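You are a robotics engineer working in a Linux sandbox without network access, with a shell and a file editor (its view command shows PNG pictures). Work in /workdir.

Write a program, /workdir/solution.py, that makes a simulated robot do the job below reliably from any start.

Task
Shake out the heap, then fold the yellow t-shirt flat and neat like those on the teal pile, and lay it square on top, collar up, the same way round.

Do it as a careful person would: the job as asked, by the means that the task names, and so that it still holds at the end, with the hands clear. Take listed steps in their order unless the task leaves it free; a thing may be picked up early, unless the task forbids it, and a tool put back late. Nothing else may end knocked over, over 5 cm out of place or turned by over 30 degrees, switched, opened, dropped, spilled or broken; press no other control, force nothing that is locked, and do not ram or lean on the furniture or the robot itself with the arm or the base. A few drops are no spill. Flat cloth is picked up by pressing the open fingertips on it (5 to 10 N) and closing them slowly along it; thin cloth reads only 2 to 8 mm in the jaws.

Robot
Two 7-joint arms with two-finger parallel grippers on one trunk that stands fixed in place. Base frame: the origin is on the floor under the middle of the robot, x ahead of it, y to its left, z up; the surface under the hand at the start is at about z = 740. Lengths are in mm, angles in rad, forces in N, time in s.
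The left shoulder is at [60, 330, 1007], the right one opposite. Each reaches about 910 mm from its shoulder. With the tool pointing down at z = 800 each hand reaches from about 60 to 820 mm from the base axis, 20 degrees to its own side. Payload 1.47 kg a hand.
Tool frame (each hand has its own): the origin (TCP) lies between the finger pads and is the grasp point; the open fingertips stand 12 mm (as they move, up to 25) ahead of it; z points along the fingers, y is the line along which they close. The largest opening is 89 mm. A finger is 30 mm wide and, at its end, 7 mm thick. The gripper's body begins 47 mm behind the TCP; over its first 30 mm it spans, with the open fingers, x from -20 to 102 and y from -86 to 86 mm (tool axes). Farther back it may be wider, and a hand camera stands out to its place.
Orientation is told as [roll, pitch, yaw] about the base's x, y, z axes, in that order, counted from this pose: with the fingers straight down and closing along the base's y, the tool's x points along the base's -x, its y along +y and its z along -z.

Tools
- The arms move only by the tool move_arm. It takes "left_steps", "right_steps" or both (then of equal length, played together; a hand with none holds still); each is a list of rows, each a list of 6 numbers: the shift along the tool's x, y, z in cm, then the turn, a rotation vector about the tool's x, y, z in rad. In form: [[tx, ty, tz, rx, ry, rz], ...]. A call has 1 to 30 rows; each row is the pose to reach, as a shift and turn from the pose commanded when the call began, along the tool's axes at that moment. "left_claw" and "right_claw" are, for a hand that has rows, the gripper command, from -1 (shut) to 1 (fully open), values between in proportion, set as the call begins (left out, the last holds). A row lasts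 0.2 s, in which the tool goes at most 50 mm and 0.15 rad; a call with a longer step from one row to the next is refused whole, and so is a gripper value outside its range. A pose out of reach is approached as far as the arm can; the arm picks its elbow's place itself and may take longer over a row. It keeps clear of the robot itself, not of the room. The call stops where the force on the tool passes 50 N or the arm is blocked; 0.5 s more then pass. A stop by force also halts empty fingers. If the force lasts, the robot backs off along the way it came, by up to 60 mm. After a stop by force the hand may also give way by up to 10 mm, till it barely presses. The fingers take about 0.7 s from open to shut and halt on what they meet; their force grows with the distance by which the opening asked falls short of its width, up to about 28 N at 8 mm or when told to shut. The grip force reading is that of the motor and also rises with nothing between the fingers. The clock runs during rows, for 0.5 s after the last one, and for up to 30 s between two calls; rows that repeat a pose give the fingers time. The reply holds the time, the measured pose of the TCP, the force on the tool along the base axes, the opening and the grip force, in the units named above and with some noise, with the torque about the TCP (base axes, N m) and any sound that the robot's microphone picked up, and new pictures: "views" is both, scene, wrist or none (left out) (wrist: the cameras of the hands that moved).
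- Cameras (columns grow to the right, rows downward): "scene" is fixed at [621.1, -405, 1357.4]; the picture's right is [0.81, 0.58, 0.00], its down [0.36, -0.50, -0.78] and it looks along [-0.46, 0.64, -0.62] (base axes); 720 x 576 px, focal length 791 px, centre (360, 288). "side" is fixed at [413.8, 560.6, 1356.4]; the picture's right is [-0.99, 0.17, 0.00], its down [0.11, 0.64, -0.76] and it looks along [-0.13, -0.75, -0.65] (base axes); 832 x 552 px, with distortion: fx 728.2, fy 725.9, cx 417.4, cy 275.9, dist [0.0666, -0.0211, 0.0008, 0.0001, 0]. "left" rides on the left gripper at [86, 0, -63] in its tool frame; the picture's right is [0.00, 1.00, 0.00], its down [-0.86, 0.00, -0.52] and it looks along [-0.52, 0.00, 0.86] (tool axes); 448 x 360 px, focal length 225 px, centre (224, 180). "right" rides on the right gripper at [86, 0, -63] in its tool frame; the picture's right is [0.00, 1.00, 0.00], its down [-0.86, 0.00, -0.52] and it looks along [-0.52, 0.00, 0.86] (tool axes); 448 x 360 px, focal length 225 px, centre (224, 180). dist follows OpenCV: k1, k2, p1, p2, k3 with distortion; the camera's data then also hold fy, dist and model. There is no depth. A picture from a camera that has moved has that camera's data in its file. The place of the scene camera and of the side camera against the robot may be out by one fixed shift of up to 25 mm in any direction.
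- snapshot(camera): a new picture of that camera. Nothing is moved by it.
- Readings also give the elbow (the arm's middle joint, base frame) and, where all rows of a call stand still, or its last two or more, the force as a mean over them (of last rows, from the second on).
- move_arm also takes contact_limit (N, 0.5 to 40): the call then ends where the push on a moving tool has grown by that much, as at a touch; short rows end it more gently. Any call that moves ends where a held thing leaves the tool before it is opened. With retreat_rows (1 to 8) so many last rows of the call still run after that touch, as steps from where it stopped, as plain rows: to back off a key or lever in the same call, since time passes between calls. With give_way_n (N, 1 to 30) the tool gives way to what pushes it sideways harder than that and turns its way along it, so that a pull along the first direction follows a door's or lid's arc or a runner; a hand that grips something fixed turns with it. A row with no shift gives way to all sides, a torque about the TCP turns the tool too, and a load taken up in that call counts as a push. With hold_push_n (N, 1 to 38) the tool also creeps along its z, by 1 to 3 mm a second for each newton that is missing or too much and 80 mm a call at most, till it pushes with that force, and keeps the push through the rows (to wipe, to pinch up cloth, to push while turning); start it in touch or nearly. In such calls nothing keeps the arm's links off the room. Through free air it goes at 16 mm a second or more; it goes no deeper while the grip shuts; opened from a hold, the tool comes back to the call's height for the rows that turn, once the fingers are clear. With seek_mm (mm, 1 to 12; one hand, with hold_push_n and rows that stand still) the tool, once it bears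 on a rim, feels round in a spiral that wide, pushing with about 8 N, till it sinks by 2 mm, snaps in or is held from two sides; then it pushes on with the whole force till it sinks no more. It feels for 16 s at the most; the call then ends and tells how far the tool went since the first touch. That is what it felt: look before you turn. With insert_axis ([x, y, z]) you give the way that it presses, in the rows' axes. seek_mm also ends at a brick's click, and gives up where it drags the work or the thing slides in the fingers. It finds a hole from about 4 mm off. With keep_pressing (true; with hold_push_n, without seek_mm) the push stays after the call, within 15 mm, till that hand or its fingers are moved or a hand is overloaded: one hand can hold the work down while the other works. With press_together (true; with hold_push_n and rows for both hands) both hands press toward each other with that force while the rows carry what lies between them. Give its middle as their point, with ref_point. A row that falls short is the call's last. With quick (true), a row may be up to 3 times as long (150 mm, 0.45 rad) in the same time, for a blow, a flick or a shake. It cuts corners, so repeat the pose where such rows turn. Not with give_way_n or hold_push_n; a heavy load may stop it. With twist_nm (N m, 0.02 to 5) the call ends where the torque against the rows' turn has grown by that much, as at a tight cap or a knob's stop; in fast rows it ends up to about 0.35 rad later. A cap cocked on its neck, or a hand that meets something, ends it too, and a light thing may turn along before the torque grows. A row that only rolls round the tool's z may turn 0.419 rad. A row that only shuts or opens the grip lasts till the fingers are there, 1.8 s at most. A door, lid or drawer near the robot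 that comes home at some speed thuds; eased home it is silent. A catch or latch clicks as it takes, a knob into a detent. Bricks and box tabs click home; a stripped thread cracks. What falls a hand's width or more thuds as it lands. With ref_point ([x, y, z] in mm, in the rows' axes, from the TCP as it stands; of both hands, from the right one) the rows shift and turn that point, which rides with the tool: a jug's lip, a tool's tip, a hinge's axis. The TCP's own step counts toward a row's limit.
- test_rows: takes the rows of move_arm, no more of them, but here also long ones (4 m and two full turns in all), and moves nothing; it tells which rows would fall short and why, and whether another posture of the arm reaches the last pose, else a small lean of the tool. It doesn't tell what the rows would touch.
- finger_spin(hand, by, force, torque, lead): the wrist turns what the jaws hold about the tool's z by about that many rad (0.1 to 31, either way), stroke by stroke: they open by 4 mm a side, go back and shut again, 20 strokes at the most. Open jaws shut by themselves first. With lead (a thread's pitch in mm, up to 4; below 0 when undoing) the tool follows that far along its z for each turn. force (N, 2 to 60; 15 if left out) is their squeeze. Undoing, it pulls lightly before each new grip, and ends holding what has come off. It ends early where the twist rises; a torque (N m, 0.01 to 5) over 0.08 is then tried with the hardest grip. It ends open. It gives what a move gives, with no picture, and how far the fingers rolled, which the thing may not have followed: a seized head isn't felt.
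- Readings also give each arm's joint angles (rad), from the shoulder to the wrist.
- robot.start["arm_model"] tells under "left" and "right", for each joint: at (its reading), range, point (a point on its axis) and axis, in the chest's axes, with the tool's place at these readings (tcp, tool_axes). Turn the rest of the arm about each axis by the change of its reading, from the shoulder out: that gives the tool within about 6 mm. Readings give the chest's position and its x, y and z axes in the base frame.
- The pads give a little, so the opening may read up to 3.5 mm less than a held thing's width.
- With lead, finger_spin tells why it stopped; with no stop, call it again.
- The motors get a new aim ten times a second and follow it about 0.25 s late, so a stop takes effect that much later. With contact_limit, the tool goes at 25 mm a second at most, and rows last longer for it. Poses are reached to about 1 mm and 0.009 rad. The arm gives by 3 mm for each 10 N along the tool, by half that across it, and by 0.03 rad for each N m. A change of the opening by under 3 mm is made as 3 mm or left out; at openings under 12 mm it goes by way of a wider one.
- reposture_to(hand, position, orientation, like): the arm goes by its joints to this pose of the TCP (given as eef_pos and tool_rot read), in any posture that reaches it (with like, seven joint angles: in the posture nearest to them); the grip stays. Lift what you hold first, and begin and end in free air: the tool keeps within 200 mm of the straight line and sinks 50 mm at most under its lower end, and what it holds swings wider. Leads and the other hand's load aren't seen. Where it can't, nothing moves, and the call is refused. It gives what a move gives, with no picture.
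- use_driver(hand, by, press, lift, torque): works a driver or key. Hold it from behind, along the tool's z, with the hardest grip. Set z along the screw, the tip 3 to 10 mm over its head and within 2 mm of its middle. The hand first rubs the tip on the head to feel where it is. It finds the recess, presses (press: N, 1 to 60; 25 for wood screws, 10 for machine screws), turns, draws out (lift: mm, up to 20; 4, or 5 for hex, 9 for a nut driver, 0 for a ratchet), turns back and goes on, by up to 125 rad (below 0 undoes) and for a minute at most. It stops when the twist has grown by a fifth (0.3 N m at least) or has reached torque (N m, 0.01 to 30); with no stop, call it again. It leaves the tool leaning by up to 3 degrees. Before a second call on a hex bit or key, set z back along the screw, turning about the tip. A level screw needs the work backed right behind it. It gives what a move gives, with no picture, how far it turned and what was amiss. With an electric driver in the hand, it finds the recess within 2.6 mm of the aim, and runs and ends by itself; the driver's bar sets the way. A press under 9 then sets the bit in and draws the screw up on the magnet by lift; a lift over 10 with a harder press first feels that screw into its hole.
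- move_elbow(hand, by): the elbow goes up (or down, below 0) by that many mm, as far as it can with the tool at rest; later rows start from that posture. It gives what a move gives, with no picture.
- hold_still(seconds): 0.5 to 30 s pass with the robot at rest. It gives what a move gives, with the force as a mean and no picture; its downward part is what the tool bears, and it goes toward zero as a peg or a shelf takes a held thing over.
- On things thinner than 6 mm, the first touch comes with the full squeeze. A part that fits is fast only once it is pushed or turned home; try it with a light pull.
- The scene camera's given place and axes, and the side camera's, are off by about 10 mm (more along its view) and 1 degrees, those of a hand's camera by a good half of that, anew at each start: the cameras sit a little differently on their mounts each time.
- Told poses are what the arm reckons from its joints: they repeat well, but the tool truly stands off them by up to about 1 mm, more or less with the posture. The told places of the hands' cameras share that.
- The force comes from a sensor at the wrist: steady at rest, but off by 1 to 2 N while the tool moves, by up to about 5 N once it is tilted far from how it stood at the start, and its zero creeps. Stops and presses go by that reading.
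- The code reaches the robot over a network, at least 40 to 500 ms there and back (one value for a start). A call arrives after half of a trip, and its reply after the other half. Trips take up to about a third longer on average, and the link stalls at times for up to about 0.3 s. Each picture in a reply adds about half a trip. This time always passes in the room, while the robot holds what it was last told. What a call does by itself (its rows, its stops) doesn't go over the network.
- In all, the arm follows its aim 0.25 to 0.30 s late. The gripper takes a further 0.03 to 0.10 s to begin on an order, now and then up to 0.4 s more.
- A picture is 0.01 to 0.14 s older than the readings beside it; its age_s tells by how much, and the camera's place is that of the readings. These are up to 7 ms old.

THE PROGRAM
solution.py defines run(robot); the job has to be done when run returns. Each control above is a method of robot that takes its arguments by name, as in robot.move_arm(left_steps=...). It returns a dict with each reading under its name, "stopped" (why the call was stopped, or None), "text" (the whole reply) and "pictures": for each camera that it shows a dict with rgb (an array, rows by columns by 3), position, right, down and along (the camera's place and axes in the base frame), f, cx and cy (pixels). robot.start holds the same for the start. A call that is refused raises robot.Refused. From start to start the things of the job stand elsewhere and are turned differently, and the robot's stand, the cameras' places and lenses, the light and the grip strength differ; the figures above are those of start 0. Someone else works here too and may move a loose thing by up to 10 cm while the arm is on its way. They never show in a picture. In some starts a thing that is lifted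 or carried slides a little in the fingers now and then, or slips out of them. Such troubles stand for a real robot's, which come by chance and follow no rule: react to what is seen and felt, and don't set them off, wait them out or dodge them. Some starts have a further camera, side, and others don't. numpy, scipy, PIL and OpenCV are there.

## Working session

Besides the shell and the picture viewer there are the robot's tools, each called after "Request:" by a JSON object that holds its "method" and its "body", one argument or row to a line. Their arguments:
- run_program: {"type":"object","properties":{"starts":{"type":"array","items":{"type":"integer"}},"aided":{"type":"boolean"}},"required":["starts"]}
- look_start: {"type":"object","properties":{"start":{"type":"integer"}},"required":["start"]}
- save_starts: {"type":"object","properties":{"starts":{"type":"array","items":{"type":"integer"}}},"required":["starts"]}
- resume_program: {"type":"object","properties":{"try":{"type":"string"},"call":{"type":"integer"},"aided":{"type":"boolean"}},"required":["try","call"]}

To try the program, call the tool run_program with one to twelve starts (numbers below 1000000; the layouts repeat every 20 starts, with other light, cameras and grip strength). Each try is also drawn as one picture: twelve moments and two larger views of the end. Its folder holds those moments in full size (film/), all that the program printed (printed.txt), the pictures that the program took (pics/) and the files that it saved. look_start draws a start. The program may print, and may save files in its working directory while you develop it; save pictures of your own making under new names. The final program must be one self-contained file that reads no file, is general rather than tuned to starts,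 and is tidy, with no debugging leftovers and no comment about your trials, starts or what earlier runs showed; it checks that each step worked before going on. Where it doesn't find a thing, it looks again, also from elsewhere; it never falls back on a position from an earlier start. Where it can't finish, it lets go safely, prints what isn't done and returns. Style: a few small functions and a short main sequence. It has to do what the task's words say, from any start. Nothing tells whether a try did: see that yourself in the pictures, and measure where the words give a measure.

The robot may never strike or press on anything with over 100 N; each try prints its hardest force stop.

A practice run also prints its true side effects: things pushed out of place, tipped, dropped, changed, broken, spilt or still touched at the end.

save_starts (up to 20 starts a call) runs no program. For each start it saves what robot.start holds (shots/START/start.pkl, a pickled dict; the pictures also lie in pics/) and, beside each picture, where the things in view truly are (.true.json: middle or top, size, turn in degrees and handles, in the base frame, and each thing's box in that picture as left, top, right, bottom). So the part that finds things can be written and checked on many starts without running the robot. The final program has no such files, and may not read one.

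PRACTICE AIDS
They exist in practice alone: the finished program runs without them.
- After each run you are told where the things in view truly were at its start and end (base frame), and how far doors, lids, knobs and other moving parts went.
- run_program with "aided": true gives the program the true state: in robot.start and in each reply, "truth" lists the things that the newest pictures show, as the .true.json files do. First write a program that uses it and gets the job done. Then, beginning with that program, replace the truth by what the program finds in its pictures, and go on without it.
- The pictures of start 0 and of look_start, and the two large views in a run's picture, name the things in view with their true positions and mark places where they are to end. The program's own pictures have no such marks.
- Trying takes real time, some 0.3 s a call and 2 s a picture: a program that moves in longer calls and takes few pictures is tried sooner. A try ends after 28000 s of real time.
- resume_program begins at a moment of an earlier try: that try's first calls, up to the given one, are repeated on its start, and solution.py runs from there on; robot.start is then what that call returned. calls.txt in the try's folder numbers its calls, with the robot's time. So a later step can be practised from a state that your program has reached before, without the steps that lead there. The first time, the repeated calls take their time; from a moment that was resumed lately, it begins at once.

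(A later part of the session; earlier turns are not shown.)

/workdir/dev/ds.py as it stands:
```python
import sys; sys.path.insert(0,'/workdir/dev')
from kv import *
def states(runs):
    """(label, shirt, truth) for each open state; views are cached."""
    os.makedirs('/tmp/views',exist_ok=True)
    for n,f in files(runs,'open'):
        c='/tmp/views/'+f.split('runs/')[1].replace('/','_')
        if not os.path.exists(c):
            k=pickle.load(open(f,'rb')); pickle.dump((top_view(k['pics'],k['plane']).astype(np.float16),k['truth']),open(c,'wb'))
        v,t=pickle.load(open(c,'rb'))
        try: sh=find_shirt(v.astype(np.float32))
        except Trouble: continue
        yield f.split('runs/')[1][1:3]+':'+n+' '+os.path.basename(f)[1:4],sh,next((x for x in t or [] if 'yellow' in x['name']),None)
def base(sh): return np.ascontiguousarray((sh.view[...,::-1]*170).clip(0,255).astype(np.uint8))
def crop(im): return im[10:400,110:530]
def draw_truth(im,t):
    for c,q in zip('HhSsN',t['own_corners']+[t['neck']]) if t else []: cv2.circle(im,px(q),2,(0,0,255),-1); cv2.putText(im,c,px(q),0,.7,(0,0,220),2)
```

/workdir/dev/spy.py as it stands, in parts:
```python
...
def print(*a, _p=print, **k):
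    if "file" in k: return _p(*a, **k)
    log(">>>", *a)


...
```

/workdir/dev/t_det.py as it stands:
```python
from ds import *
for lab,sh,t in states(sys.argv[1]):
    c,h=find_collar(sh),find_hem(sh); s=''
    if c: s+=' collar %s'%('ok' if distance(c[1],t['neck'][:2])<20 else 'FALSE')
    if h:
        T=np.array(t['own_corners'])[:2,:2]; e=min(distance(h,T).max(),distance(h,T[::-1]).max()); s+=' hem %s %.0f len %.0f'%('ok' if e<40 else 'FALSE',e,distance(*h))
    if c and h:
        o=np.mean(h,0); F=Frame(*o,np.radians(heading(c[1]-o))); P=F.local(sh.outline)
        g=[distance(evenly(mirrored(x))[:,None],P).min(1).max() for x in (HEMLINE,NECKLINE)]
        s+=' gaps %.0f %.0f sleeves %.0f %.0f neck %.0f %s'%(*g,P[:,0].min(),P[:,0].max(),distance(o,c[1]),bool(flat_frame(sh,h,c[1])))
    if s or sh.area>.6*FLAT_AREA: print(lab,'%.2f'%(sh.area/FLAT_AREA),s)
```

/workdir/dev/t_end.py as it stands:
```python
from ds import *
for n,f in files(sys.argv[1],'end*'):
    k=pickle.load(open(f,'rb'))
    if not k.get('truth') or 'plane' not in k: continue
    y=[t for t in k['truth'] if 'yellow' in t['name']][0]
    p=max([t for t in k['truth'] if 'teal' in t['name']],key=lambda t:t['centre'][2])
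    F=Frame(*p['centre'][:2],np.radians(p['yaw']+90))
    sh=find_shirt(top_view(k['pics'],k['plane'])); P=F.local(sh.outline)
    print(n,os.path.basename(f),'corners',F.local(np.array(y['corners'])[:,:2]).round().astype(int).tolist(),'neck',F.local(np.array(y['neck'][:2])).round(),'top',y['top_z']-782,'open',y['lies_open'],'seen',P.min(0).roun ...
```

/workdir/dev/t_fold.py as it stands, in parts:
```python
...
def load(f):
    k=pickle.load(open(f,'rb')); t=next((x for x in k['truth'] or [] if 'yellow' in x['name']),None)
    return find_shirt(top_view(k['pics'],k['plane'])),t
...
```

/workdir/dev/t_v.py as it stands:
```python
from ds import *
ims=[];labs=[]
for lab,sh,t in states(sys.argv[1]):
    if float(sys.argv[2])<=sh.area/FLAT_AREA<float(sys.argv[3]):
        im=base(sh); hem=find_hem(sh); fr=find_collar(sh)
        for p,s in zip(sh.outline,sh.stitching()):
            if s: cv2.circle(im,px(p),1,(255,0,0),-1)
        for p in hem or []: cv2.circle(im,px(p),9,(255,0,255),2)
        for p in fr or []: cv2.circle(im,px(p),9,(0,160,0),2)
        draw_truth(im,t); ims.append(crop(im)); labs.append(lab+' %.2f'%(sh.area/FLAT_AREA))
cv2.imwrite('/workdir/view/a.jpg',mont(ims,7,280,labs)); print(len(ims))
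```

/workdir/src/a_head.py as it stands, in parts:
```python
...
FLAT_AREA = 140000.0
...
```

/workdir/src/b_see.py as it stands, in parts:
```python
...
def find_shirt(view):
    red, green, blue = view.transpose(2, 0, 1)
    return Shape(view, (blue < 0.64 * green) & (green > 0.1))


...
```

View /workdir/view/a.jpg

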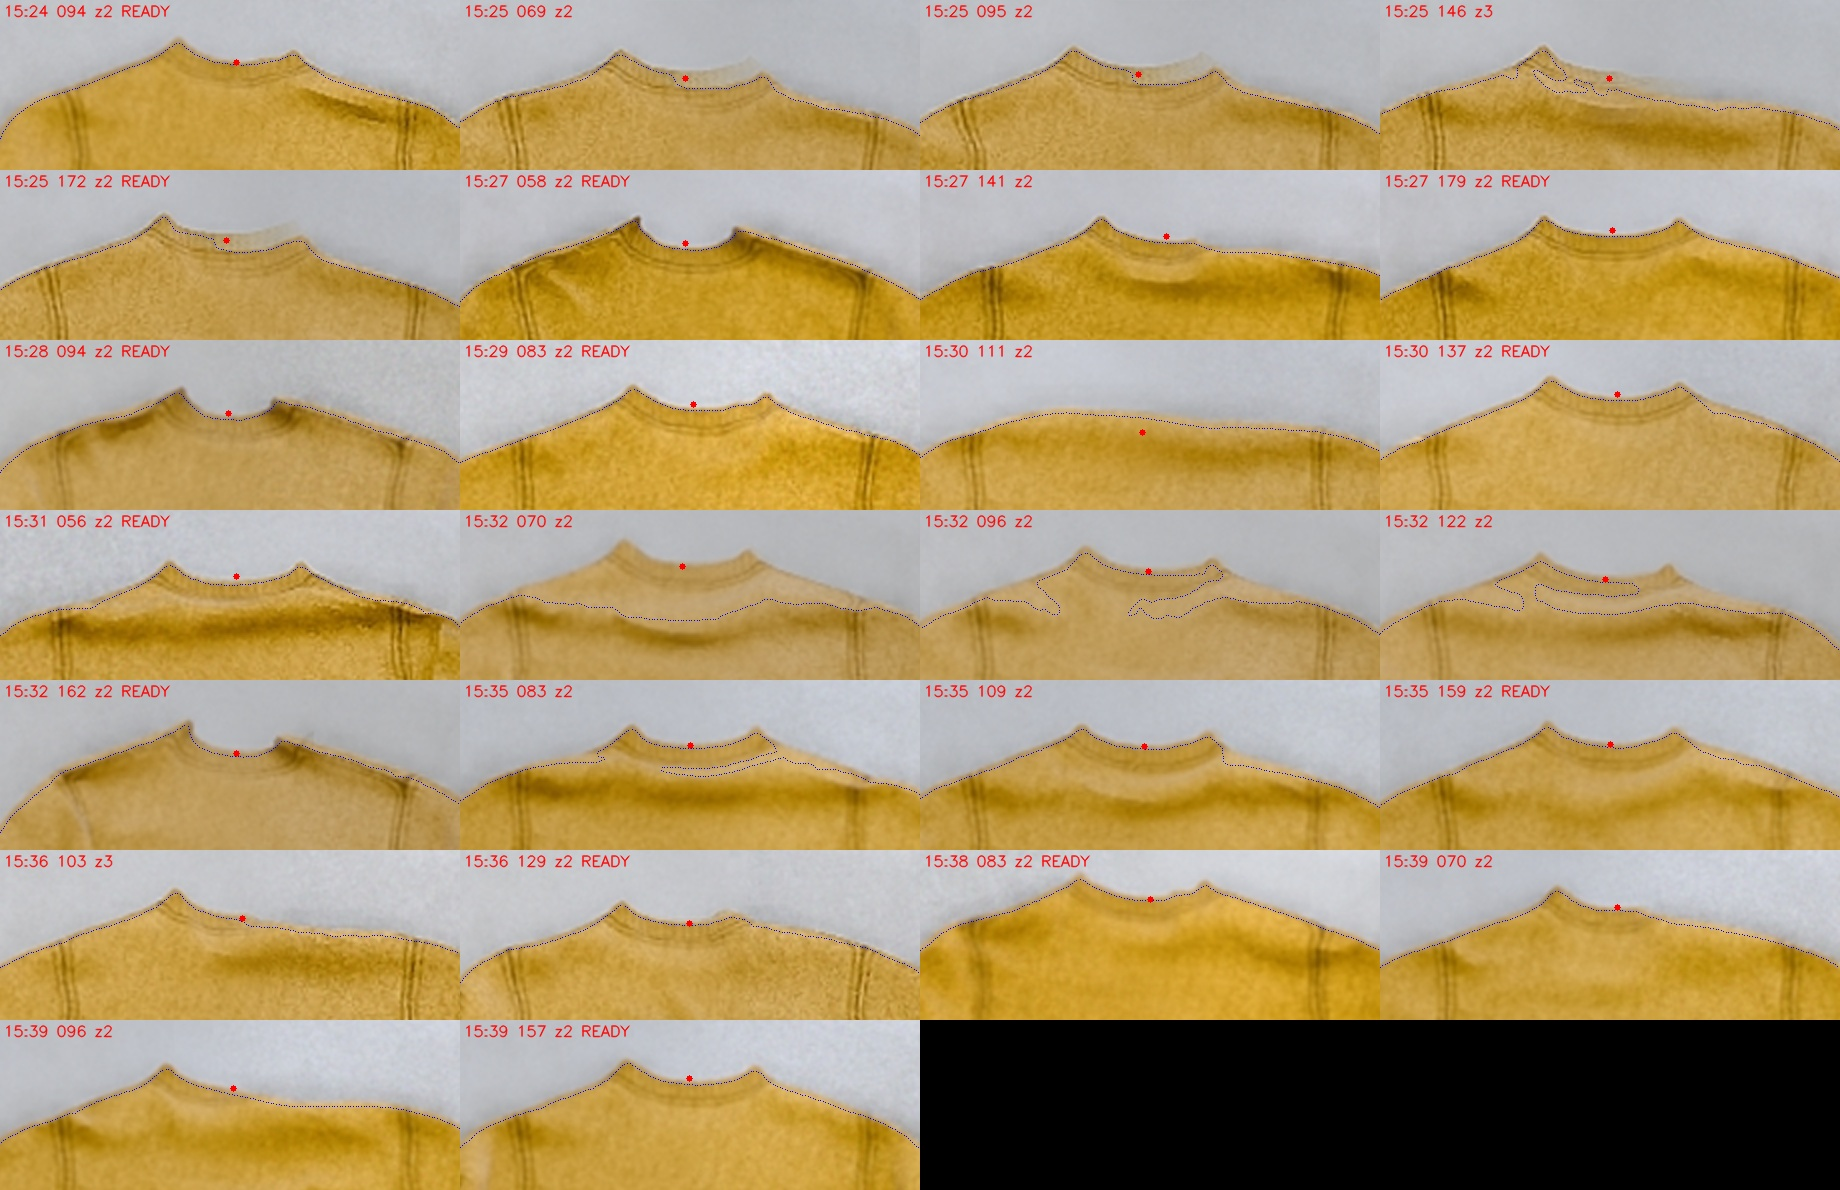

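```bash
cd /workdir/dev; cat > t_thr.py <<'EOF'
from ds import *
for lab,sh,t in states(sys.argv[1]):
    if sh.area>.96*FLAT_AREA:
        r=sh.view[...,2]/sh.view[...,1]
        m=cv2.erode(sh.mask.astype(np.uint8),np.ones((5,5))); o=cv2.dilate(sh.mask.astype(np.uint8),np.ones((9,9)));o2=cv2.dilate(sh.mask.astype(np.uint8),np.ones((21,21)))
        print(lab,'shirt',np.percentile(r[m>0],(5,50,99,99.9)).round(2),'ring',np.percentile(r[(o2>0)&(o==0)],(1,5,50)).round(2))
EOF
python3 t_thr.py 015 | awk '!s[$1]++'; python3 t_thr.py 014 | awk '!s[$1]++'; sed -i "s/    p=max(\[t for t in k\['truth'\] if 'teal' in t\['name'\]\]/    p=max([t for g in sorted(glob.glob(os.path.dirname(f)+'\/k*_pile.pkl'))[-1:]+[f] for t in pickle.load(open(g,'rb'))['truth'] if 'teal' in t['name']][::-1]/" t_end.py; python3 t_end.py 015; cd ..; for s in 28 29 30 31 32 38; do echo == $s; grep -A40 "keep half" runs/015_start$s/log.txt | grep "fit_box\|stack t\|stack/pinch\|>>>" | cut -c1-140; done
```

```text
15:24 081 shirt [0.12 0.28 0.44 0.53] ring [0.87 0.97 1.  ]
15:25 069 shirt [0.3  0.45 0.56 0.59] ring [0.86 0.96 1.  ]
15:27 058 shirt [0.03 0.14 0.35 0.41] ring [0.96 0.97 1.  ]
15:28 081 shirt [0.4  0.51 0.6  0.68] ring [0.97 0.99 1.  ]
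15:29 070 shirt [0.03 0.22 0.37 0.47] ring [0.95 0.97 1.  ]
15:30 098 shirt [0.14 0.4  0.54 0.61] ring [0.97 0.98 1.01]
15:31 043 shirt [0.12 0.35 0.49 0.55] ring [0.97 0.98 1.  ]
15:32 057 shirt [0.36 0.52 0.62 0.66] ring [0.91 0.99 1.  ]
15:35 057 shirt [0.07 0.33 0.57 0.61] ring [0.94 0.97 1.  ]
15:36 090 shirt [0.16 0.39 0.53 0.61] ring [0.97 0.98 1.  ]
15:38 083 shirt [0.07 0.16 0.41 0.46] ring [0.95 0.98 1.  ]
15:39 057 shirt [0.04 0.23 0.45 0.54] ring [0.96 0.97 1.  ]
14:1 124 shirt [0.09 0.31 0.45 0.48] ring [0.95 0.97 1.  ]
14:6 057 shirt [0.05 0.26 0.43 0.47] ring [0.95 0.97 1.  ]
14:8 044 shirt [0.09 0.32 0.52 0.57] ring [0.97 0.98 1.  ]
14:9 165 shirt [0.14 0.3  0.47 0.51] ring [0.97 0.98 1.  ]
14:13 057 shirt [0.06 0.3  0.49 0.55] ring [0.96 0.97 1.  ]
14:14 147 shirt [0.23 0.41 0.56 0.59] ring [0.97 0.98 1.  ]
14:17 071 shirt [0.13 0.31 0.48 0.51] ring [0.96 0.97 1.  ]
28 k140_end.pkl corners [[85, -126], [-83, -130], [-101, 88], [96, 90]] neck [ -8. 100.] top 37.0 open 0.31 seen [ -99. -141.] [101. 110.]
29 k130_end.pkl corners [[76, -127], [-75, -124], [-104, 94], [76, 102]] neck [-15. 107.] top 37.0 open 0.3 seen [-100. -130.] [105. 118.]
30 k185_end.pkl corners [[-66, -128], [-94, 83], [99, 94], [89, -114]] neck [-10. 103.] top 37.0 open 0.29 seen [ -92. -129.] [ 99. 117.]
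31 k102_end.pkl corners [[-73, -126], [-91, 120], [64, 122], [84, -116]] neck [-36. 118.] top 38.0 open 0.29 seen [-100. -130.] [ 87. 131.]
32 k209_end.pkl corners [[88, -120], [-86, -131], [-78, 98], [97, 98]] neck [ 14. 106.] top 34.0 open 0.3 seen [ -90. -131.] [102. 113.]
38 k131_end.pkl corners [[-77, -143], [-69, 72], [106, 60], [84, -149]] neck [18. 75.] top 37.0 open 0.28 seen [ -87. -148.] [102.  92.]
== 28
    fit_box (([368.0, 26.0], np.float64(-178.1)), [182.0, 211.0], 1.7)
    fit_box (([433.0, 516.0], np.float64(19.4)), [173.0, 203.0], 2.1)
#129 stack/pinch t=340.9 wall=2617 l:[456 104 784] w44.5 F[-1  0  0] r:[464 -61 778] w44.0 F[ 0 -3  2]
#130 stack/pinch t=342.3 wall=2635 l:[457 103 772] w44.5 F[-1  1  5] r:[464 -60 773] w44.0 F[ 0 -3  4]
#131 stack/pinch t=344.4 wall=2679 l:[457 102 773] w7.7 F[-1  0  6] r:[464 -60 772] w6.4 F[ 0 -2  5]
#132 stack t=347.4 wall=2724 l:[ 349   99 1037] w7.2 F[-1  0  0] r:[ 353  -63 1031] w6.4 F[ 0 -3  2]
#133 stack t=352.1 wall=2782 l:[ 430  591 1037] w6.7 F[-1  0  0] r:[ 468  433 1025] w6.1 F[-2 -4  4]
#134 stack t=354.2 wall=2818 l:[373 571 912] w6.7 F[-1  0  0] r:[413 413 898] w6.1 F[-2 -4  3]
#135 stack t=356.5 wall=2866 l:[324 556 821] w7.2 F[1 0 4] r:[378 401 816] w6.1 F[ 3 -1  6]
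>>> Starting over: the shirt does not lie square on the pile
== 29
    fit_box (([363.0, 31.0], np.float64(181.0)), [169.0, 214.0], 2.9)
    fit_box (([428.0, 520.0], np.float64(24.8)), [175.0, 205.0], 1.5)
#119 stack/pinch t=317.1 wall=2426 l:[458  98 786] w43.5 F[0 0 0] r:[458 -52 777] w44.2 F[0 0 1]
#120 stack/pinch t=318.7 wall=2446 l:[458  98 771] w44.2 F[-1  1  5] r:[459 -50 772] w44.5 F[ 0 -1  9]
#121 stack/pinch t=320.4 wall=2478 l:[458  97 773] w3.5 F[-1 -1  6] r:[458 -49 772] w6.1 F[-2 -1 10]
#122 stack t=323.6 wall=2523 l:[ 346   98 1039] w3.2 F[ 0  0 -1] r:[ 349  -52 1032] w5.8 F[0 0 0]
#123 stack t=328.4 wall=2586 l:[ 405  582 1041] w3.2 F[0 0 0] r:[ 454  442 1029] w5.8 F[0 0 1]
#124 stack t=330.5 wall=2622 l:[350 556 915] w3.2 F[0 0 0] r:[400 417 903] w5.1 F[0 0 0]
#125 stack t=332.7 wall=2671 l:[316 541 821] w3.2 F[1 0 2] r:[380 405 817] w5.1 F[3 2 6]
    fit_box (([423.0, 514.0], np.float64(19.0)), [183.0, 233.0], 14.2)
>>> Starting over: the shirt does not lie square on the pile
== 30
    fit_box (([359.0, 20.0], np.float64(179.6)), [174.0, 215.0], 2.8)
    fit_box (([425.0, 482.0], np.float64(-18.5)), [173.0, 201.0], 1.8)
#173 stack/pinch t=438.2 wall=3672 l:[456  89 784] w43.9 F[ 0 -1  0] r:[450 -67 776] w43.6 F[0 0 0]
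#174 stack/pinch t=439.7 wall=3694 l:[456  89 772] w43.9 F[0 0 4] r:[452 -62 768] w43.9 F[-1 -2  8]
#175 stack/pinch t=441.3 wall=3725 l:[456  88 773] w6.5 F[ 0 -1  7] r:[453 -62 768] w5.8 F[ 2 -3  8]
#176 stack t=444.4 wall=3775 l:[ 344   90 1040] w6.1 F[1 0 0] r:[ 342  -63 1033] w5.8 F[ 0  0 -1]
#177 stack t=449.4 wall=3838 l:[ 504  529 1040] w6.1 F[ 0 -1  0] r:[ 455  381 1034] w5.8 F[ 0  0 -1]
#178 stack t=452.1 wall=3887 l:[447 547 915] w6.1 F[ 0  0 -1] r:[401 399 909] w5.8 F[0 0 0]
#179 stack t=454.4 wall=3930 l:[358 578 820] w6.1 F[ 2 -2  3] r:[309 429 813] w5.8 F[1 1 1]
    fit_box (([420.0, 487.0], np.float64(-22.6)), [176.0, 226.0], 12.2)
>>> The shirt lies folded on the pile.
== 31
    fit_box (([362.0, 28.0], np.float64(-179.1)), [174.0, 221.0], 4.8)
    fit_box (([436.0, 480.0], np.float64(2.9)), [175.0, 203.0], 2.3)
#91 stack/pinch t=234.3 wall=1627 l:[461  98 787] w44.1 F[0 0 1] r:[462 -58 778] w44.1 F[0 0 0]
#92 stack/pinch t=235.9 wall=1650 l:[461  98 774] w44.1 F[0 0 3] r:[463 -52 768] w44.4 F[ 0 -2  6]
#93 stack/pinch t=237.9 wall=1703 l:[461  97 774] w6.9 F[-1  0  6] r:[462 -50 769] w6.3 F[-2 -1  9]
#94 stack t=240.9 wall=1774 l:[ 349   96 1045] w6.0 F[ 0 -1  0] r:[ 351  -59 1036] w6.3 F[0 1 0]
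#95 stack t=246.2 wall=1852 l:[ 492  552 1044] w6.0 F[ 0 -1  0] r:[ 493  395 1034] w6.3 F[ 0  2 -1]
#96 stack t=249.0 wall=1909 l:[433 550 919] w6.0 F[ 0 -1  0] r:[433 392 909] w6.0 F[0 1 0]
#97 stack t=251.5 wall=1960 l:[338 545 822] w6.0 F[ 2 -1  4] r:[346 389 813] w6.0 F[1 1 3]
    fit_box (([436.0, 475.0], np.float64(-2.8)), [170.0, 244.0], 7.4)
>>> The shirt lies folded on the pile.
== 32
    fit_box (([358.0, 22.0], np.float64(181.7)), [180.0, 213.0], 3.2)
    fit_box (([420.0, 523.0], np.float64(-2.2)), [174.0, 199.0], 3.3)
#197 stack/pinch t=516.9 wall=4051 l:[448  96 787] w44.0 F[0 0 0] r:[453 -65 778] w44.0 F[0 0 1]
#198 stack/pinch t=518.4 wall=4066 l:[449  96 772] w44.5 F[0 0 6] r:[454 -64 772] w44.5 F[ 0 -2  8]
#199 stack/pinch t=520.6 wall=4096 l:[450  95 773] w5.9 F[0 0 6] r:[453 -62 772] w7.3 F[-1  0 10]
#200 stack t=523.7 wall=4131 l:[ 340   95 1040] w5.6 F[ 0  0 -1] r:[ 343  -67 1031] w6.7 F[0 0 1]
#201 stack t=528.6 wall=4181 l:[ 482  593 1042] w5.6 F[ 0  0 -1] r:[ 471  428 1027] w6.7 F[0 0 1]
#202 stack t=531.5 wall=4217 l:[423 594 917] w5.6 F[0 0 0] r:[412 432 903] w6.7 F[0 0 1]
#203 stack t=533.7 wall=4247 l:[331 599 821] w5.9 F[3 0 4] r:[325 437 815] w6.7 F[2 0 4]
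    fit_box (([414.0, 527.0], np.float64(2.0)), [181.0, 230.0], 4.6)
>>> The shirt lies folded on the pile.
== 38
    fit_box (([345.0, 17.0], np.float64(178.0)), [178.0, 214.0], 3.0)
    fit_box (([425.0, 555.0], np.float64(-7.2)), [174.0, 203.0], 1.7)
#119 stack/pinch t=319.4 wall=2495 l:[443  84 786] w43.6 F[0 0 0] r:[437 -74 779] w43.6 F[0 1 0]
#120 stack/pinch t=320.9 wall=2514 l:[443  84 772] w43.9 F[-1  1  5] r:[439 -69 772] w43.9 F[-1 -1  7]
#121 stack/pinch t=322.6 wall=2544 l:[444  84 773] w6.5 F[-1  0  8] r:[438 -67 772] w7.2 F[-1 -1  8]
#122 stack t=325.9 wall=2592 l:[ 332   89 1039] w6.5 F[ 0 -1 -1] r:[ 326  -70 1030] w7.2 F[ 0  2 -1]
#123 stack t=331.0 wall=2662 l:[ 426  626 1039] w6.5 F[-1 -2 -1] r:[ 402  466 1025] w6.8 F[ 0  2 -1]
#124 stack t=335.1 wall=2730 l:[366 634 914] w6.5 F[ 0 -2  0] r:[345 473 901] w6.8 F[ 0  3 -1]
#125 stack t=337.2 wall=2780 l:[344 638 821] w6.5 F[ 3 -2  7] r:[322 478 813] w6.8 F[2 2 4]
>>> Starting over: the shirt does not lie square on the pile
```

```bash
cd /workdir; OUT=/workdir/view/b.jpg python3 dev/kv.py 015 'end' 6 320; grep -B3 "other arm\|left the tool" runs/015_*/log.txt | cut -c1-210 | grep -v "^--"; grep -B4 "not in the fingers" runs/015_*/log.txt | cut -c1-170
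```

```text
runs/015_start27/log.txt-#78 fold_hem_up/fold_over/pinch t=186.4 wall=1449 l:[657 106 769] w30.0 F[-1 10  6] r:[655  -2 770] w30.4 F[ -2 -10   7]
runs/015_start27/log.txt-#79 fold_hem_up/fold_over/pinch t=192.4 wall=1523 l:[658 106 769] w4.0 F[ 0 10  6] r:[655  -2 770] w2.3 F[-1 -9  6]
runs/015_start27/log.txt-#80 fold/fold_hem_up/fold_over t=193.3 wall=1538 l:[634 104 804] w3.6 F[ 0 15  0] r:[631  -6 805] w2.3 F[  0 -14  -1] 
runs/015_start27/log.txt:      !left hand out of reach, approached as far as the arm can: row 2 (row 2: the arm would meet the other arm; short by 4.0 mm and 0.0 rad)
runs/015_start27/log.txt->>> Starting over: a move ended early: out of reach
runs/015_start27/log.txt-#81 let_go t=194.9 wall=1552 l:[634 103 804] w60.1 F[ 0 15  1] r:[632  -6 805] w2.3 F[  0 -14  -1]
runs/015_start27/log.txt-#82 let_go t=195.7 wall=1562 l:[634 103 807] w60.1 F[ 0 15 -2] r:[632  -6 807] w2.3 F[  0 -15   2] 
runs/015_start27/log.txt:      !left hand out of reach, approached as far as the arm can: row 1 (row 1: the arm would meet the other arm; short by 35.0 mm and 0.0 rad)
runs/015_start27/log.txt-#83 let_go t=197.7 wall=1572 l:[634 103 807] w60.1 F[ 0 15 -2] r:[632  -6 808] w60.1 F[  0 -15   2]
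runs/015_start27/log.txt-#84 let_go t=198.5 wall=1574 l:[634 103 807] w60.1 F[ 0 15 -2] r:[632  -6 808] w60.1 F[  0 -15   2] 
runs/015_start27/log.txt:      !right hand out of reach, approached as far as the arm can: row 1 (row 1: the arm would meet the other arm; short by 40.0 mm and 0.0 rad)
runs/015_start30/log.txt-#59 spread_by_hem/spread/pinch t=143.8 wall=1271 l:[360  28 767] w1.4 F[1 0 6] r:[ 286 -193  767] w4.0 F[1 0 6]
runs/015_start30/log.txt-#60 shake_out/spread_by_hem/spread t=148.6 wall=1324 l:[ 548   27 1215] w0.4 F[0 0 0] r:[ 345   24 1218] w4.0 F[0 0 0]
runs/015_start30/log.txt-#61 shake_out/spread_by_hem/spread t=151.8 wall=1359 l:[ 609   30 1218] w0.0 F[0 0 0] r:[ 282   25 1219] w4.0 F[0 0 0] 
runs/015_start30/log.txt:      !stopped in row 9 (left hand): the held thing left the tool; the commanded pose is now the measured one
runs/015_start36/log.txt-#49 shake_out/spread_by_shoulders/spread t=141.0 wall=1175 l:[ 307   26 1183] w3.6 F[2 0 0] r:[ 587   21 1180] w2.9 F[-2  0  0]
runs/015_start36/log.txt-#50 shake_out/spread_by_shoulders/spread t=143.4 wall=1199 l:[ 309   25 1185] w3.1 F[2 0 0] r:[ 584   20 1184] w2.9 F[-2  0  0]
runs/015_start36/log.txt-#51 shake_out/spread_by_shoulders/spread t=146.0 wall=1222 l:[ 309 -158 1170] w3.1 F[1 0 0] r:[ 589 -174 1170] w2.9 F[-1  0 -1] 
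runs/015_start36/log.txt:      !left hand out of reach, approached as far as the arm can: row 5 (row 5: the arm would meet the other arm; short by 15.0 mm and 0.0 rad)
runs/015_start38/log.txt-#188 spread_by_hem/spread/pinch t=491.8 wall=4152 l:[ 274 -203  769] w30.2 F[-1  2  8] r:[ 497 -109  767] w31.0 F[-2  0  7]
runs/015_start38/log.txt-#189 spread_by_hem/spread/pinch t=493.6 wall=4170 l:[ 275 -203  768] w3.2 F[0 1 8] r:[ 498 -108  767] w2.9 F[-1  2  8]
runs/015_start38/log.txt-#190 shake_out/spread_by_hem/spread t=495.3 wall=4186 l:[ 286 -164  939] w3.2 F[ 0  0 -1] r:[507 -83 948] w2.9 F[0 0 0] 
runs/015_start38/log.txt:      !left hand out of reach, approached as far as the arm can: row 5 (row 5: the arm would meet the other arm; short by 14.0 mm and 0.017 rad)
runs/015_start39/log.txt-#101 shake_out/spread_by_hem/spread t=292.5 wall=2332 l:[ 302   26 1217] w2.4 F[2 0 0] r:[ 590   20 1214] w3.3 F[-2  0  0]
runs/015_start39/log.txt-#102 shake_out/spread_by_hem/spread t=295.0 wall=2356 l:[ 305   24 1220] w2.4 F[1 0 0] r:[ 587   19 1218] w3.3 F[-1  1  1]
runs/015_start39/log.txt-#103 shake_out/spread_by_hem/spread t=297.4 wall=2375 l:[ 302 -202 1205] w2.4 F[ 1 -1  0] r:[ 591 -211 1204] w3.3 F[-1  0  0] 
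runs/015_start39/log.txt:      !left hand out of reach, approached as far as the arm can: row 6 (row 6: the arm would meet the other arm; short by 4.0 mm and 0.0 rad)
runs/015_start24/log.txt-    find_hem [[271.0, 122.0], [265.0, -143.0]]
runs/015_start24/log.txt-#45 spread_by_hem/spread/pinch t=117.5 wall=976 l:[278 105 773] w29.6 F[0 0 0] r:[ 273 -126  774] w29.6 F[0 0 0]
runs/015_start24/log.txt-#46 spread_by_hem/spread/pinch t=119.2 wall=990 l:[280 104 766] w30.0 F[0 1 7] r:[ 275 -125  766] w30.0 F[1 0 7]
runs/015_start24/log.txt-#47 spread_by_hem/spread/pinch t=121.0 wall=1006 l:[280 104 765] w0.0 F[0 1 7] r:[ 276 -124  767] w2.4 F[1 1 6]
runs/015_start24/log.txt:>>> Starting over: the cloth is not in the fingers
--
runs/015_start24/log.txt-#123 loosen/spread/pinch t=315.9 wall=2449 l:[661  73 770] w3.6 F[0 0 7] r:[248  -7 768] w3.6 F[1 0 6]
runs/015_start24/log.txt-#124 shake_out/loosen/spread t=319.4 wall=2496 l:[ 450  223 1196] w0.4 F[0 0 0] r:[ 450 -174 1198] w3.2 F[ 0  0 -1]
runs/015_start24/log.txt-#125 shake_out/loosen/spread t=323.1 wall=2530 l:[ 450  289 1199] w0.0 F[0 0 0] r:[ 449 -238 1198] w3.2 F[ 0  0 -1]
runs/015_start24/log.txt-#126 shake_out/loosen/spread t=325.5 wall=2552 l:[ 451  285 1199] w0.0 F[1 0 0] r:[ 450 -236 1200] w3.2 F[ 0  0 -1]
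runs/015_start24/log.txt:>>> Starting over: the cloth is not in the fingers
--
runs/015_start30/log.txt-#60 shake_out/spread_by_hem/spread t=148.6 wall=1324 l:[ 548   27 1215] w0.4 F[0 0 0] r:[ 345   24 1218] w4.0 F[0 0 0]
runs/015_start30/log.txt-#61 shake_out/spread_by_hem/spread t=151.8 wall=1359 l:[ 609   30 1218] w0.0 F[0 0 0] r:[ 282   25 1219] w4.0 F[0 0 0] 
runs/015_start30/log.txt-      !stopped in row 9 (left hand): the held thing left the tool; the commanded pose is now the measured one
runs/015_start30/log.txt-#62 shake_out/spread_by_hem/spread t=154.0 wall=1381 l:[ 606   29 1219] w0.0 F[0 0 0] r:[ 285   25 1221] w4.0 F[ 0  0 -1]
runs/015_start30/log.txt:>>> Starting over: the cloth is not in the fingers
```

View /workdir/view/b.jpg

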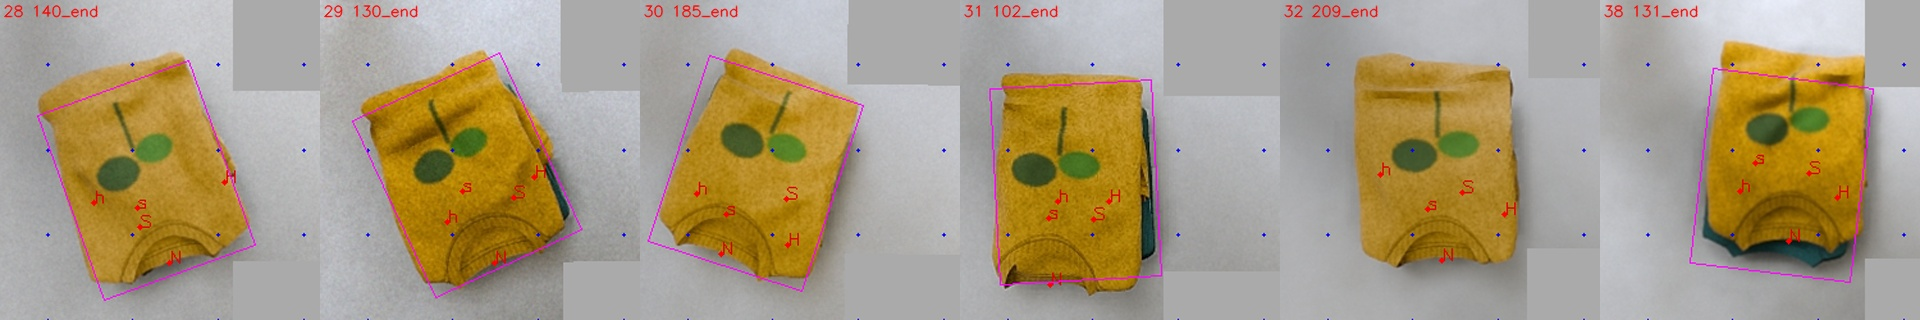

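```bash
cd /workdir; for p in 28:133 29:123 30:177 31:95 32:201 38:123; do s=${p%:*}; n=${p#*:}; echo == $s; awk -v a="#$n " -v b="#$((n+2)) " 'index($0,a)==1{f=1} index($0,b)==1{f=0} f' runs/015_start$s/full.txt | grep -v "force\|torque\|grip_w\|chest\|elbow" | cut -c1-250; grep -B1 "shake_out/loosen/spread\|draw_out t" runs/015_start$s/log.txt | head -5 | cut -c1-80; done; python3 - <<'EOF'
import pickle
s=pickle.load(open('/workdir/shots/7/start.pkl','rb')); print(s['arm_model']['right'])
EOF
```

```text
== 28
#133 stack
time_s: 352.1
left_eef_pos: [430.2, 591.2, 1036.8]
left_tool_rot: [0.003, 0.002, -1.241]
left_joint angles: [-0.393, -0.093, -0.211, 1.943, -0.021, 1.288, 1.304]
right_eef_pos: [468.4, 433.2, 1025.1]
right_tool_rot: [0.901, 0.766, -0.845]
right_joint angles: [1.009, 0.944, 0.168, 1.018, 0.464, 0.105, -1.321]
left joints allow a turn about the tool's z of: [4.363, -1.745]
right joints allow a turn about the tool's z of: [4.712, -2.618]
#134 stack
time_s: 354.2
left_eef_pos: [372.6, 570.6, 911.9]
left_tool_rot: [-0.002, 0.002, -1.235]
left_joint angles: [-0.417, -0.183, -0.232, 2.4, -0.054, 0.923, 1.295]
right_eef_pos: [412.6, 413.1, 898.2]
right_tool_rot: [0.897, 0.766, -0.845]
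right_joint angles: [0.852, 1.026, 0.534, 1.349, 0.44, -0.307, -1.543]
left joints allow a turn about the tool's z of: [5.061, -1.745]
right joints allow a turn about the tool's z of: [6.283, -5.236]
#9 shake_out/loosen/pull_out t=19.9 wall=134 l:[501  38 777] w5.6 F[-1 -1  7] r:
#10 loosen/pull_out/draw_out t=24.2 wall=188 l:[ 442  -98 1296] w5.1 F[ 0  0 -1]
#11 loosen/pull_out/draw_out t=26.3 wall=208 l:[ 442  -96 1303] w5.1 F[0 0 0] r:
#12 loosen/pull_out/draw_out t=30.4 wall=256 l:[449 275 785] w5.1 F[ 0 -1  1] r:
--
== 29
#123 stack
time_s: 328.4
left_eef_pos: [405.3, 582.5, 1040.6]
left_tool_rot: [0.009, 0.003, -1.142]
left_joint angles: [-0.401, -0.185, -0.209, 2.025, -0.042, 1.288, 1.403]
right_eef_pos: [453.7, 441.8, 1029.2]
right_tool_rot: [0.911, 0.718, -0.773]
right_joint angles: [1.018, 0.944, 0.175, 0.995, 0.443, 0.15, -1.37]
left joints allow a turn about the tool's z of: [4.538, -1.571]
right joints allow a turn about the tool's z of: [4.712, -2.443]
#124 stack
time_s: 330.5
left_eef_pos: [349.7, 556.4, 915.4]
left_tool_rot: [0.002, 0.0, -1.136]
left_joint angles: [-0.433, -0.288, -0.222, 2.485, -0.077, 0.935, 1.405]
right_eef_pos: [400.4, 417.0, 903.2]
right_tool_rot: [0.907, 0.717, -0.773]
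right_joint angles: [0.852, 1.004, 0.545, 1.36, 0.466, -0.269, -1.635]
left joints allow a turn about the tool's z of: [5.236, -1.745]
right joints allow a turn about the tool's z of: [6.283, -5.236]
#9 shake_out/loosen/pull_out t=20.3 wall=143 l:[500  38 777] w6.4 F[-1 -1  7] r:
#10 loosen/pull_out/draw_out t=24.2 wall=220 l:[ 441  -97 1297] w5.8 F[0 0 0] r:
#11 loosen/pull_out/draw_out t=26.5 wall=254 l:[ 443  -96 1303] w5.8 F[0 0 0] r:
#12 loosen/pull_out/draw_out t=30.5 wall=300 l:[448 276 785] w5.8 F[ 0 -1  1] r:
--
== 30
#177 stack
time_s: 449.4
left_eef_pos: [503.5, 528.7, 1039.7]
left_tool_rot: [0.007, -0.003, -1.89]
left_joint angles: [-0.3, 0.021, -0.126, 1.808, 0.01, 1.309, 0.822]
right_eef_pos: [454.8, 380.7, 1033.8]
right_tool_rot: [-0.005, 0.784, -1.899]
right_joint angles: [0.941, 0.752, 0.162, 1.127, 0.112, 0.504, -0.307]
left joints allow a turn about the tool's z of: [3.84, -2.094]
right joints allow a turn about the tool's z of: [3.665, -3.142]
#178 stack
time_s: 452.1
left_eef_pos: [446.9, 547.0, 914.7]
left_tool_rot: [0.003, -0.002, -1.89]
left_joint angles: [-0.342, -0.024, -0.169, 2.227, 0.0, 0.937, 0.74]
right_eef_pos: [400.6, 398.8, 908.8]
right_tool_rot: [-0.002, 0.785, -1.897]
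right_joint angles: [1.047, 0.838, 0.119, 1.349, 0.12, 0.182, -0.265]
left joints allow a turn about the tool's z of: [3.665, -2.269]
right joints allow a turn about the tool's z of: [3.84, -3.491]
#9 shake_out/loosen/pull_out t=18.8 wall=181 l:[501  33 777] w6.1 F[-1 -1  6] r:
#10 loosen/pull_out/draw_out t=22.3 wall=225 l:[ 445  -98 1298] w5.8 F[ 0  0 -1]
#11 loosen/pull_out/draw_out t=25.1 wall=248 l:[ 442  -97 1301] w5.8 F[ 0  1 -1]
#12 loosen/pull_out/draw_out t=28.9 wall=291 l:[451 275 786] w5.0 F[0 0 0] r:[ 3
--
== 31
#95 stack
time_s: 246.2
left_eef_pos: [491.8, 552.3, 1044.2]
left_tool_rot: [-0.002, -0.003, -1.517]
left_joint angles: [-0.351, 0.023, -0.127, 1.792, 0.005, 1.33, 1.145]
right_eef_pos: [492.9, 395.1, 1033.6]
right_tool_rot: [0.398, 0.889, -1.328]
right_joint angles: [0.906, 0.862, 0.185, 1.025, 0.412, 0.384, -0.976]
left joints allow a turn about the tool's z of: [4.189, -1.92]
right joints allow a turn about the tool's z of: [4.189, -2.618]
#96 stack
time_s: 249.0
left_eef_pos: [432.8, 549.6, 918.9]
left_tool_rot: [-0.002, -0.003, -1.517]
left_joint angles: [-0.372, -0.063, -0.159, 2.255, -0.01, 0.951, 1.1]
right_eef_pos: [433.3, 391.6, 908.6]
right_tool_rot: [0.398, 0.889, -1.328]
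right_joint angles: [0.857, 0.899, 0.38, 1.365, 0.473, -0.003, -1.141]
left joints allow a turn about the tool's z of: [4.189, -1.92]
right joints allow a turn about the tool's z of: [4.712, -3.142]
#9 shake_out/loosen/pull_out t=21.3 wall=138 l:[ 360  429 1045] w44.1 F[0 0 0] r
#10 loosen/pull_out/draw_out t=25.7 wall=194 l:[ 360  429 1045] w44.1 F[0 0 0] r
#11 loosen/pull_out/draw_out t=27.7 wall=215 l:[ 360  429 1045] w44.1 F[0 0 0] r
#12 loosen/pull_out/draw_out t=32.5 wall=274 l:[ 360  429 1045] w44.1 F[0 0 0] r
--
== 32
#201 stack
time_s: 528.6
left_eef_pos: [482.1, 592.6, 1041.6]
left_tool_rot: [0.007, 0.005, -1.607]
left_joint angles: [-0.389, 0.054, -0.171, 1.766, 0.009, 1.314, 0.97]
right_eef_pos: [470.6, 428.5, 1026.9]
right_tool_rot: [0.473, 0.97, -1.358]
right_joint angles: [1.025, 0.925, 0.106, 1.004, 0.41, 0.199, -0.85]
left joints allow a turn about the tool's z of: [4.014, -2.094]
right joints allow a turn about the tool's z of: [4.189, -2.967]
#202 stack
time_s: 531.5
left_eef_pos: [422.7, 594.5, 917.1]
left_tool_rot: [-0.002, 0.004, -1.609]
left_joint angles: [-0.339, -0.012, -0.29, 2.204, -0.009, 0.946, 0.911]
right_eef_pos: [412.5, 431.9, 903.1]
right_tool_rot: [0.48, 0.976, -1.353]
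right_joint angles: [1.018, 1.016, 0.283, 1.23, 0.461, -0.152, -0.995]
left joints allow a turn about the tool's z of: [3.84, -2.094]
right joints allow a turn about the tool's z of: [4.712, -3.665]
#9 shake_out/loosen/pull_out t=23.8 wall=259 l:[499  34 777] w8.1 F[-1  0  7] r:
#10 loosen/pull_out/draw_out t=28.1 wall=312 l:[ 443  -99 1297] w7.3 F[ 1  1 -1]
#11 loosen/pull_out/draw_out t=30.1 wall=336 l:[ 442  -96 1302] w6.7 F[ 1  1 -1]
#12 loosen/pull_out/draw_out t=34.0 wall=388 l:[451 274 784] w4.8 F[0 0 1] r:[ 3
--
== 38
#123 stack
time_s: 331.0
left_eef_pos: [426.2, 626.3, 1039.3]
left_tool_rot: [0.002, 0.002, -1.697]
left_joint angles: [-0.316, -0.031, -0.36, 1.868, -0.012, 1.304, 0.773]
right_eef_pos: [402.5, 465.9, 1025.0]
right_tool_rot: [0.351, 1.047, -1.492]
right_joint angles: [1.176, 0.942, 0.017, 1.011, 0.421, 0.119, -0.658]
left joints allow a turn about the tool's z of: [3.84, -2.269]
right joints allow a turn about the tool's z of: [4.014, -3.316]
#124 stack
time_s: 335.1
left_eef_pos: [366.2, 634.1, 914.3]
left_tool_rot: [0.002, -0.001, -1.695]
left_joint angles: [0.752, -0.545, -1.405, 2.234, -0.609, 1.093, 1.133]
right_eef_pos: [345.1, 473.1, 900.6]
right_tool_rot: [0.352, 1.047, -1.491]
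right_joint angles: [1.215, 1.075, 0.122, 1.141, 0.421, -0.175, -0.695]
left joints allow a turn about the tool's z of: [4.538, -2.269]
right joints allow a turn about the tool's z of: [4.538, -4.014]
#8 shake_out/loosen/pull_out t=19.1 wall=183 l:[505  21 771] w3.2 F[-2  1  7] r:
#9 loosen/pull_out/draw_out t=22.6 wall=227 l:[ 442  -96 1298] w3.2 F[ 0  0 -1] 
#10 loosen/pull_out/draw_out t=25.4 wall=257 l:[ 442  -96 1302] w3.2 F[ 0  0 -1]
#11 loosen/pull_out/draw_out t=29.4 wall=311 l:[450 276 786] w3.2 F[ 0 -1  1] r:
--
{'at': [0.49096, -0.0391, 0.07051, 1.8497, 0.00297, 1.33099, -2.58117], 'range': [[-3.05433, 3.05433], [-2.02458, 2.05949], [-3.05433, 3.05433], [-0.05236, 3.15905], [-3.05433, 3.05433], [-1.65806, 3.10669], [-3.05433, 3.05433]], 'point': [[60.0, -330.0, 0.0], [60.0, -330.0, 0.0], [49.9, -335.4, 292.8], [94.3, -307.5, 294.8], [391.5, -120.6, 288.7], [391.5, -120.6, 288.7], [455.9, -80.1, 191.7]], 'axis': [[0.0, 0.0, 1.0], [-0.4714, 0.8819, 0.0], [-0.0345, -0.0185, 0.9992], [-0.5324, 0.8465, -0.0028], [0.8226, 0.5166, -0.2376], [-0.5318, 0.8469, 0.0], [-0.0001, 0.0, -1.0]], 'slides': [False, False, False, False, False, False, False], 'tcp': [455.8, -80.2, 41.9], 'tool_axes': [[-1.0, -0.0004, 0.0001], [-0.0004, 1.0, 0.0], [-0.0001, 0.0, -1.0]]}
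```

```bash
cd /workdir; sed -i 's/(blue < 0.64 \* green)/(blue < 0.77 * green)/' src/b_see.py; cd dev; python3 t_det.py 015 | awk '{printf "%s\n",$0}' | cut -c1-120; python3 t_v.py 015 0.42 0.86
```

```text
15:24 044 0.78  hem FALSE 263 len 263
15:24 055 0.78  hem FALSE 341 len 342
15:24 068 0.73  hem ok 13 len 288
15:24 081 0.99  collar ok hem ok 10 len 314 gaps 13 12 sleeves -204 201 neck 409 True
15:24 094 1.01  collar ok hem ok 3 len 301 gaps 5 7 sleeves -241 208 neck 419 True
15:24 152 0.60 
15:24 166 0.66  hem FALSE 113 len 267
15:24 178 0.69  hem FALSE 125 len 301
15:24 191 0.68  hem FALSE 128 len 314
15:24 204 0.70  hem FALSE 124 len 312
15:25 031 0.73  hem ok 37 len 255
15:25 044 0.83  hem ok 20 len 268
15:25 056 0.94  collar ok hem ok 27 len 290 gaps 15 11 sleeves -205 161 neck 425 False
15:25 069 1.08  collar ok hem ok 7 len 316 gaps 14 19 sleeves -218 250 neck 419 True
15:25 082 1.05  collar ok hem ok 8 len 305 gaps 15 16 sleeves -215 200 neck 430 True
15:25 095 1.08  hem ok 6 len 310
15:25 108 1.04  collar ok hem ok 8 len 311 gaps 11 19 sleeves -197 199 neck 433 True
15:25 120 0.68  hem ok 8 len 300
15:25 132 1.04  collar ok hem ok 9 len 312 gaps 7 19 sleeves -247 189 neck 433 True
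15:25 146 1.06  hem ok 7 len 315
15:25 159 1.05  collar ok hem ok 9 len 320 gaps 13 17 sleeves -232 202 neck 431 True
15:25 172 1.09  collar ok hem ok 7 len 316 gaps 12 18 sleeves -249 252 neck 423 True
15:27 044 0.84  collar ok hem FALSE 389 len 315 gaps 162 271 sleeves -386 27 neck 104 False
15:27 058 0.98  collar ok hem ok 34 len 264 gaps 21 11 sleeves -206 214 neck 411 True
15:27 115 0.74  collar ok hem FALSE 348 len 323 gaps 163 270 sleeves -28 379 neck 109 False
15:27 127 1.04  collar ok hem ok 7 len 305 gaps 9 10 sleeves -254 228 neck 416 True
15:27 141 1.05  collar FALSE hem ok 13 len 304 gaps 58 16 sleeves -318 155 neck 416 False
15:27 153 0.92  hem ok 24 len 277
15:27 166 1.01  collar ok hem ok 5 len 305 gaps 14 14 sleeves -194 205 neck 428 True
15:27 179 1.08  collar ok hem ok 6 len 314 gaps 13 9 sleeves -249 243 neck 421 True
15:28 030 0.56  hem FALSE 65 len 295
15:28 042 0.65  hem FALSE 67 len 324
15:28 055 0.57  collar ok
15:28 068 0.85  hem ok 5 len 304
15:28 081 1.03  collar ok hem ok 5 len 316 gaps 12 7 sleeves -197 231 neck 421 True
15:28 094 0.99  collar ok hem ok 6 len 308 gaps 9 14 sleeves -220 195 neck 402 True
15:28 172 0.51  hem ok 2 len 305
15:28 185 0.58  hem ok 16 len 274
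15:28 198 0.90  collar FALSE hem ok 12 len 297 gaps 47 27 sleeves -210 164 neck 407 False
15:29 044 0.92  collar ok hem ok 22 len 292 gaps 21 49 sleeves -185 261 neck 382 False
15:29 057 0.85  hem ok 21 len 297
15:29 070 0.99  collar ok hem ok 30 len 296 gaps 12 8 sleeves -187 202 neck 421 True
15:29 083 1.06  collar ok hem ok 6 len 313 gaps 11 12 sleeves -214 250 neck 421 True
15:29 162 0.53  hem FALSE 43 len 267
15:29 174 0.81  hem FALSE 42 len 269
15:29 186 0.81  hem ok 34 len 256
15:29 200 0.99  collar ok hem ok 26 len 268 gaps 22 9 sleeves -207 203 neck 419 True
15:30 031 0.55  hem ok 18 len 269
15:30 043 0.64  hem ok 14 len 293
15:30 056 0.63  hem FALSE 341 len 272
15:30 086 0.75  collar ok
15:30 098 1.03  collar ok hem ok 5 len 314 gaps 11 7 sleeves -220 242 neck 412 True
15:30 111 1.04  hem ok 5 len 313
15:30 124 1.03  collar ok hem ok 5 len 320 gaps 11 8 sleeves -208 191 neck 422 True
15:30 137 1.05  collar ok hem ok 6 len 316 gaps 12 9 sleeves -214 242 neck 422 True
15:31 031 0.65  collar ok
15:31 043 1.01  collar ok hem ok 6 len 314 gaps 9 7 sleeves -214 249 neck 410 True
15:31 056 1.00  collar ok hem ok 9 len 308 gaps 10 12 sleeves -209 243 neck 405 True
15:32 044 0.81  hem ok 10 len 318
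15:32 057 1.01  collar ok hem ok 9 len 321 gaps 11 10 sleeves -213 220 neck 420 True
15:32 070 1.03  hem ok 4 len 305
15:32 083 1.01  collar ok hem ok 6 len 316 gaps 10 8 sleeves -203 189 neck 421 True
15:32 096 1.05  collar ok hem ok 6 len 307 gaps 6 11 sleeves -244 244 neck 422 True
15:32 109 1.02  collar ok hem ok 5 len 314 gaps 11 7 sleeves -197 201 neck 420 True
15:32 122 1.00  hem ok 4 len 305
15:32 136 0.67  collar ok
15:32 148 1.02  collar ok hem ok 9 len 310 gaps 4 11 sleeves -245 251 neck 406 True
15:32 162 0.95  collar ok hem ok 7 len 302 gaps 16 15 sleeves -209 204 neck 403 True
15:35 044 0.55  hem FALSE 341 len 341
15:35 057 0.98  collar ok hem ok 7 len 288 gaps 24 20 sleeves -239 255 neck 397 True
15:35 070 1.06  collar ok hem ok 5 len 315 gaps 9 7 sleeves -247 254 neck 410 True
15:35 083 1.03  collar ok hem ok 2 len 307 gaps 6 6 sleeves -240 243 neck 412 True
15:35 096 1.05  collar ok hem ok 5 len 312 gaps 12 6 sleeves -245 206 neck 419 True
15:35 109 1.04  collar ok hem ok 6 len 306 gaps 8 10 sleeves -243 223 neck 419 True
15:35 122 1.03  collar ok hem ok 9 len 316 gaps 12 7 sleeves -208 209 neck 420 True
15:35 134 0.65  hem ok 7 len 313
15:35 146 0.99  collar ok hem ok 11 len 316 gaps 13 19 sleeves -207 201 neck 418 True
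15:35 159 1.04  collar ok hem ok 5 len 307 gaps 8 11 sleeves -238 246 neck 417 True
15:36 044 0.83  collar ok hem FALSE 79 len 276 gaps 53 86 sleeves -223 254 neck 340 False
15:36 077 0.64  hem ok 17 len 270
15:36 090 0.98  collar ok hem ok 5 len 302 gaps 8 7 sleeves -194 202 neck 421 True
15:36 103 1.07  hem ok 4 len 312
15:36 116 1.02  collar ok hem ok 14 len 314 gaps 11 5 sleeves -197 200 neck 415 True
15:36 129 1.03  collar ok hem ok 8 len 314 gaps 12 12 sleeves -250 189 neck 420 True
15:38 043 0.80  collar ok hem FALSE 80 len 282 gaps 68 116 sleeves -206 257 neck 306 False
15:38 057 0.86  hem ok 6 len 288
15:38 070 0.94  collar ok hem FALSE 342 len 336 gaps 148 162 sleeves -363 105 neck 283 False
15:38 083 1.04  collar ok hem ok 7 len 305 gaps 11 7 sleeves -240 227 neck 415 True
15:38 162 0.57  hem ok 13 len 255
15:38 174 0.82 
15:38 186 0.65  hem ok 9 len 275
15:39 044 0.87  hem ok 9 len 318
15:39 057 1.00  collar ok hem ok 11 len 314 gaps 10 9 sleeves -209 225 neck 423 True
15:39 070 1.06  hem ok 3 len 311
15:39 083 1.01  collar ok hem ok 4 len 316 gaps 9 11 sleeves -210 188 neck 425 True
15:39 096 1.06  hem ok 4 len 317
15:39 131 0.84  hem ok 13 len 295
15:39 144 0.98  collar ok hem ok 9 len 308 gaps 14 13 sleeves -180 212 neck 416 False
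15:39 157 1.01  collar ok hem ok 3 len 305 gaps 8 9 sleeves -212 206 neck 421 True
54
```

View /workdir/view/a.jpg

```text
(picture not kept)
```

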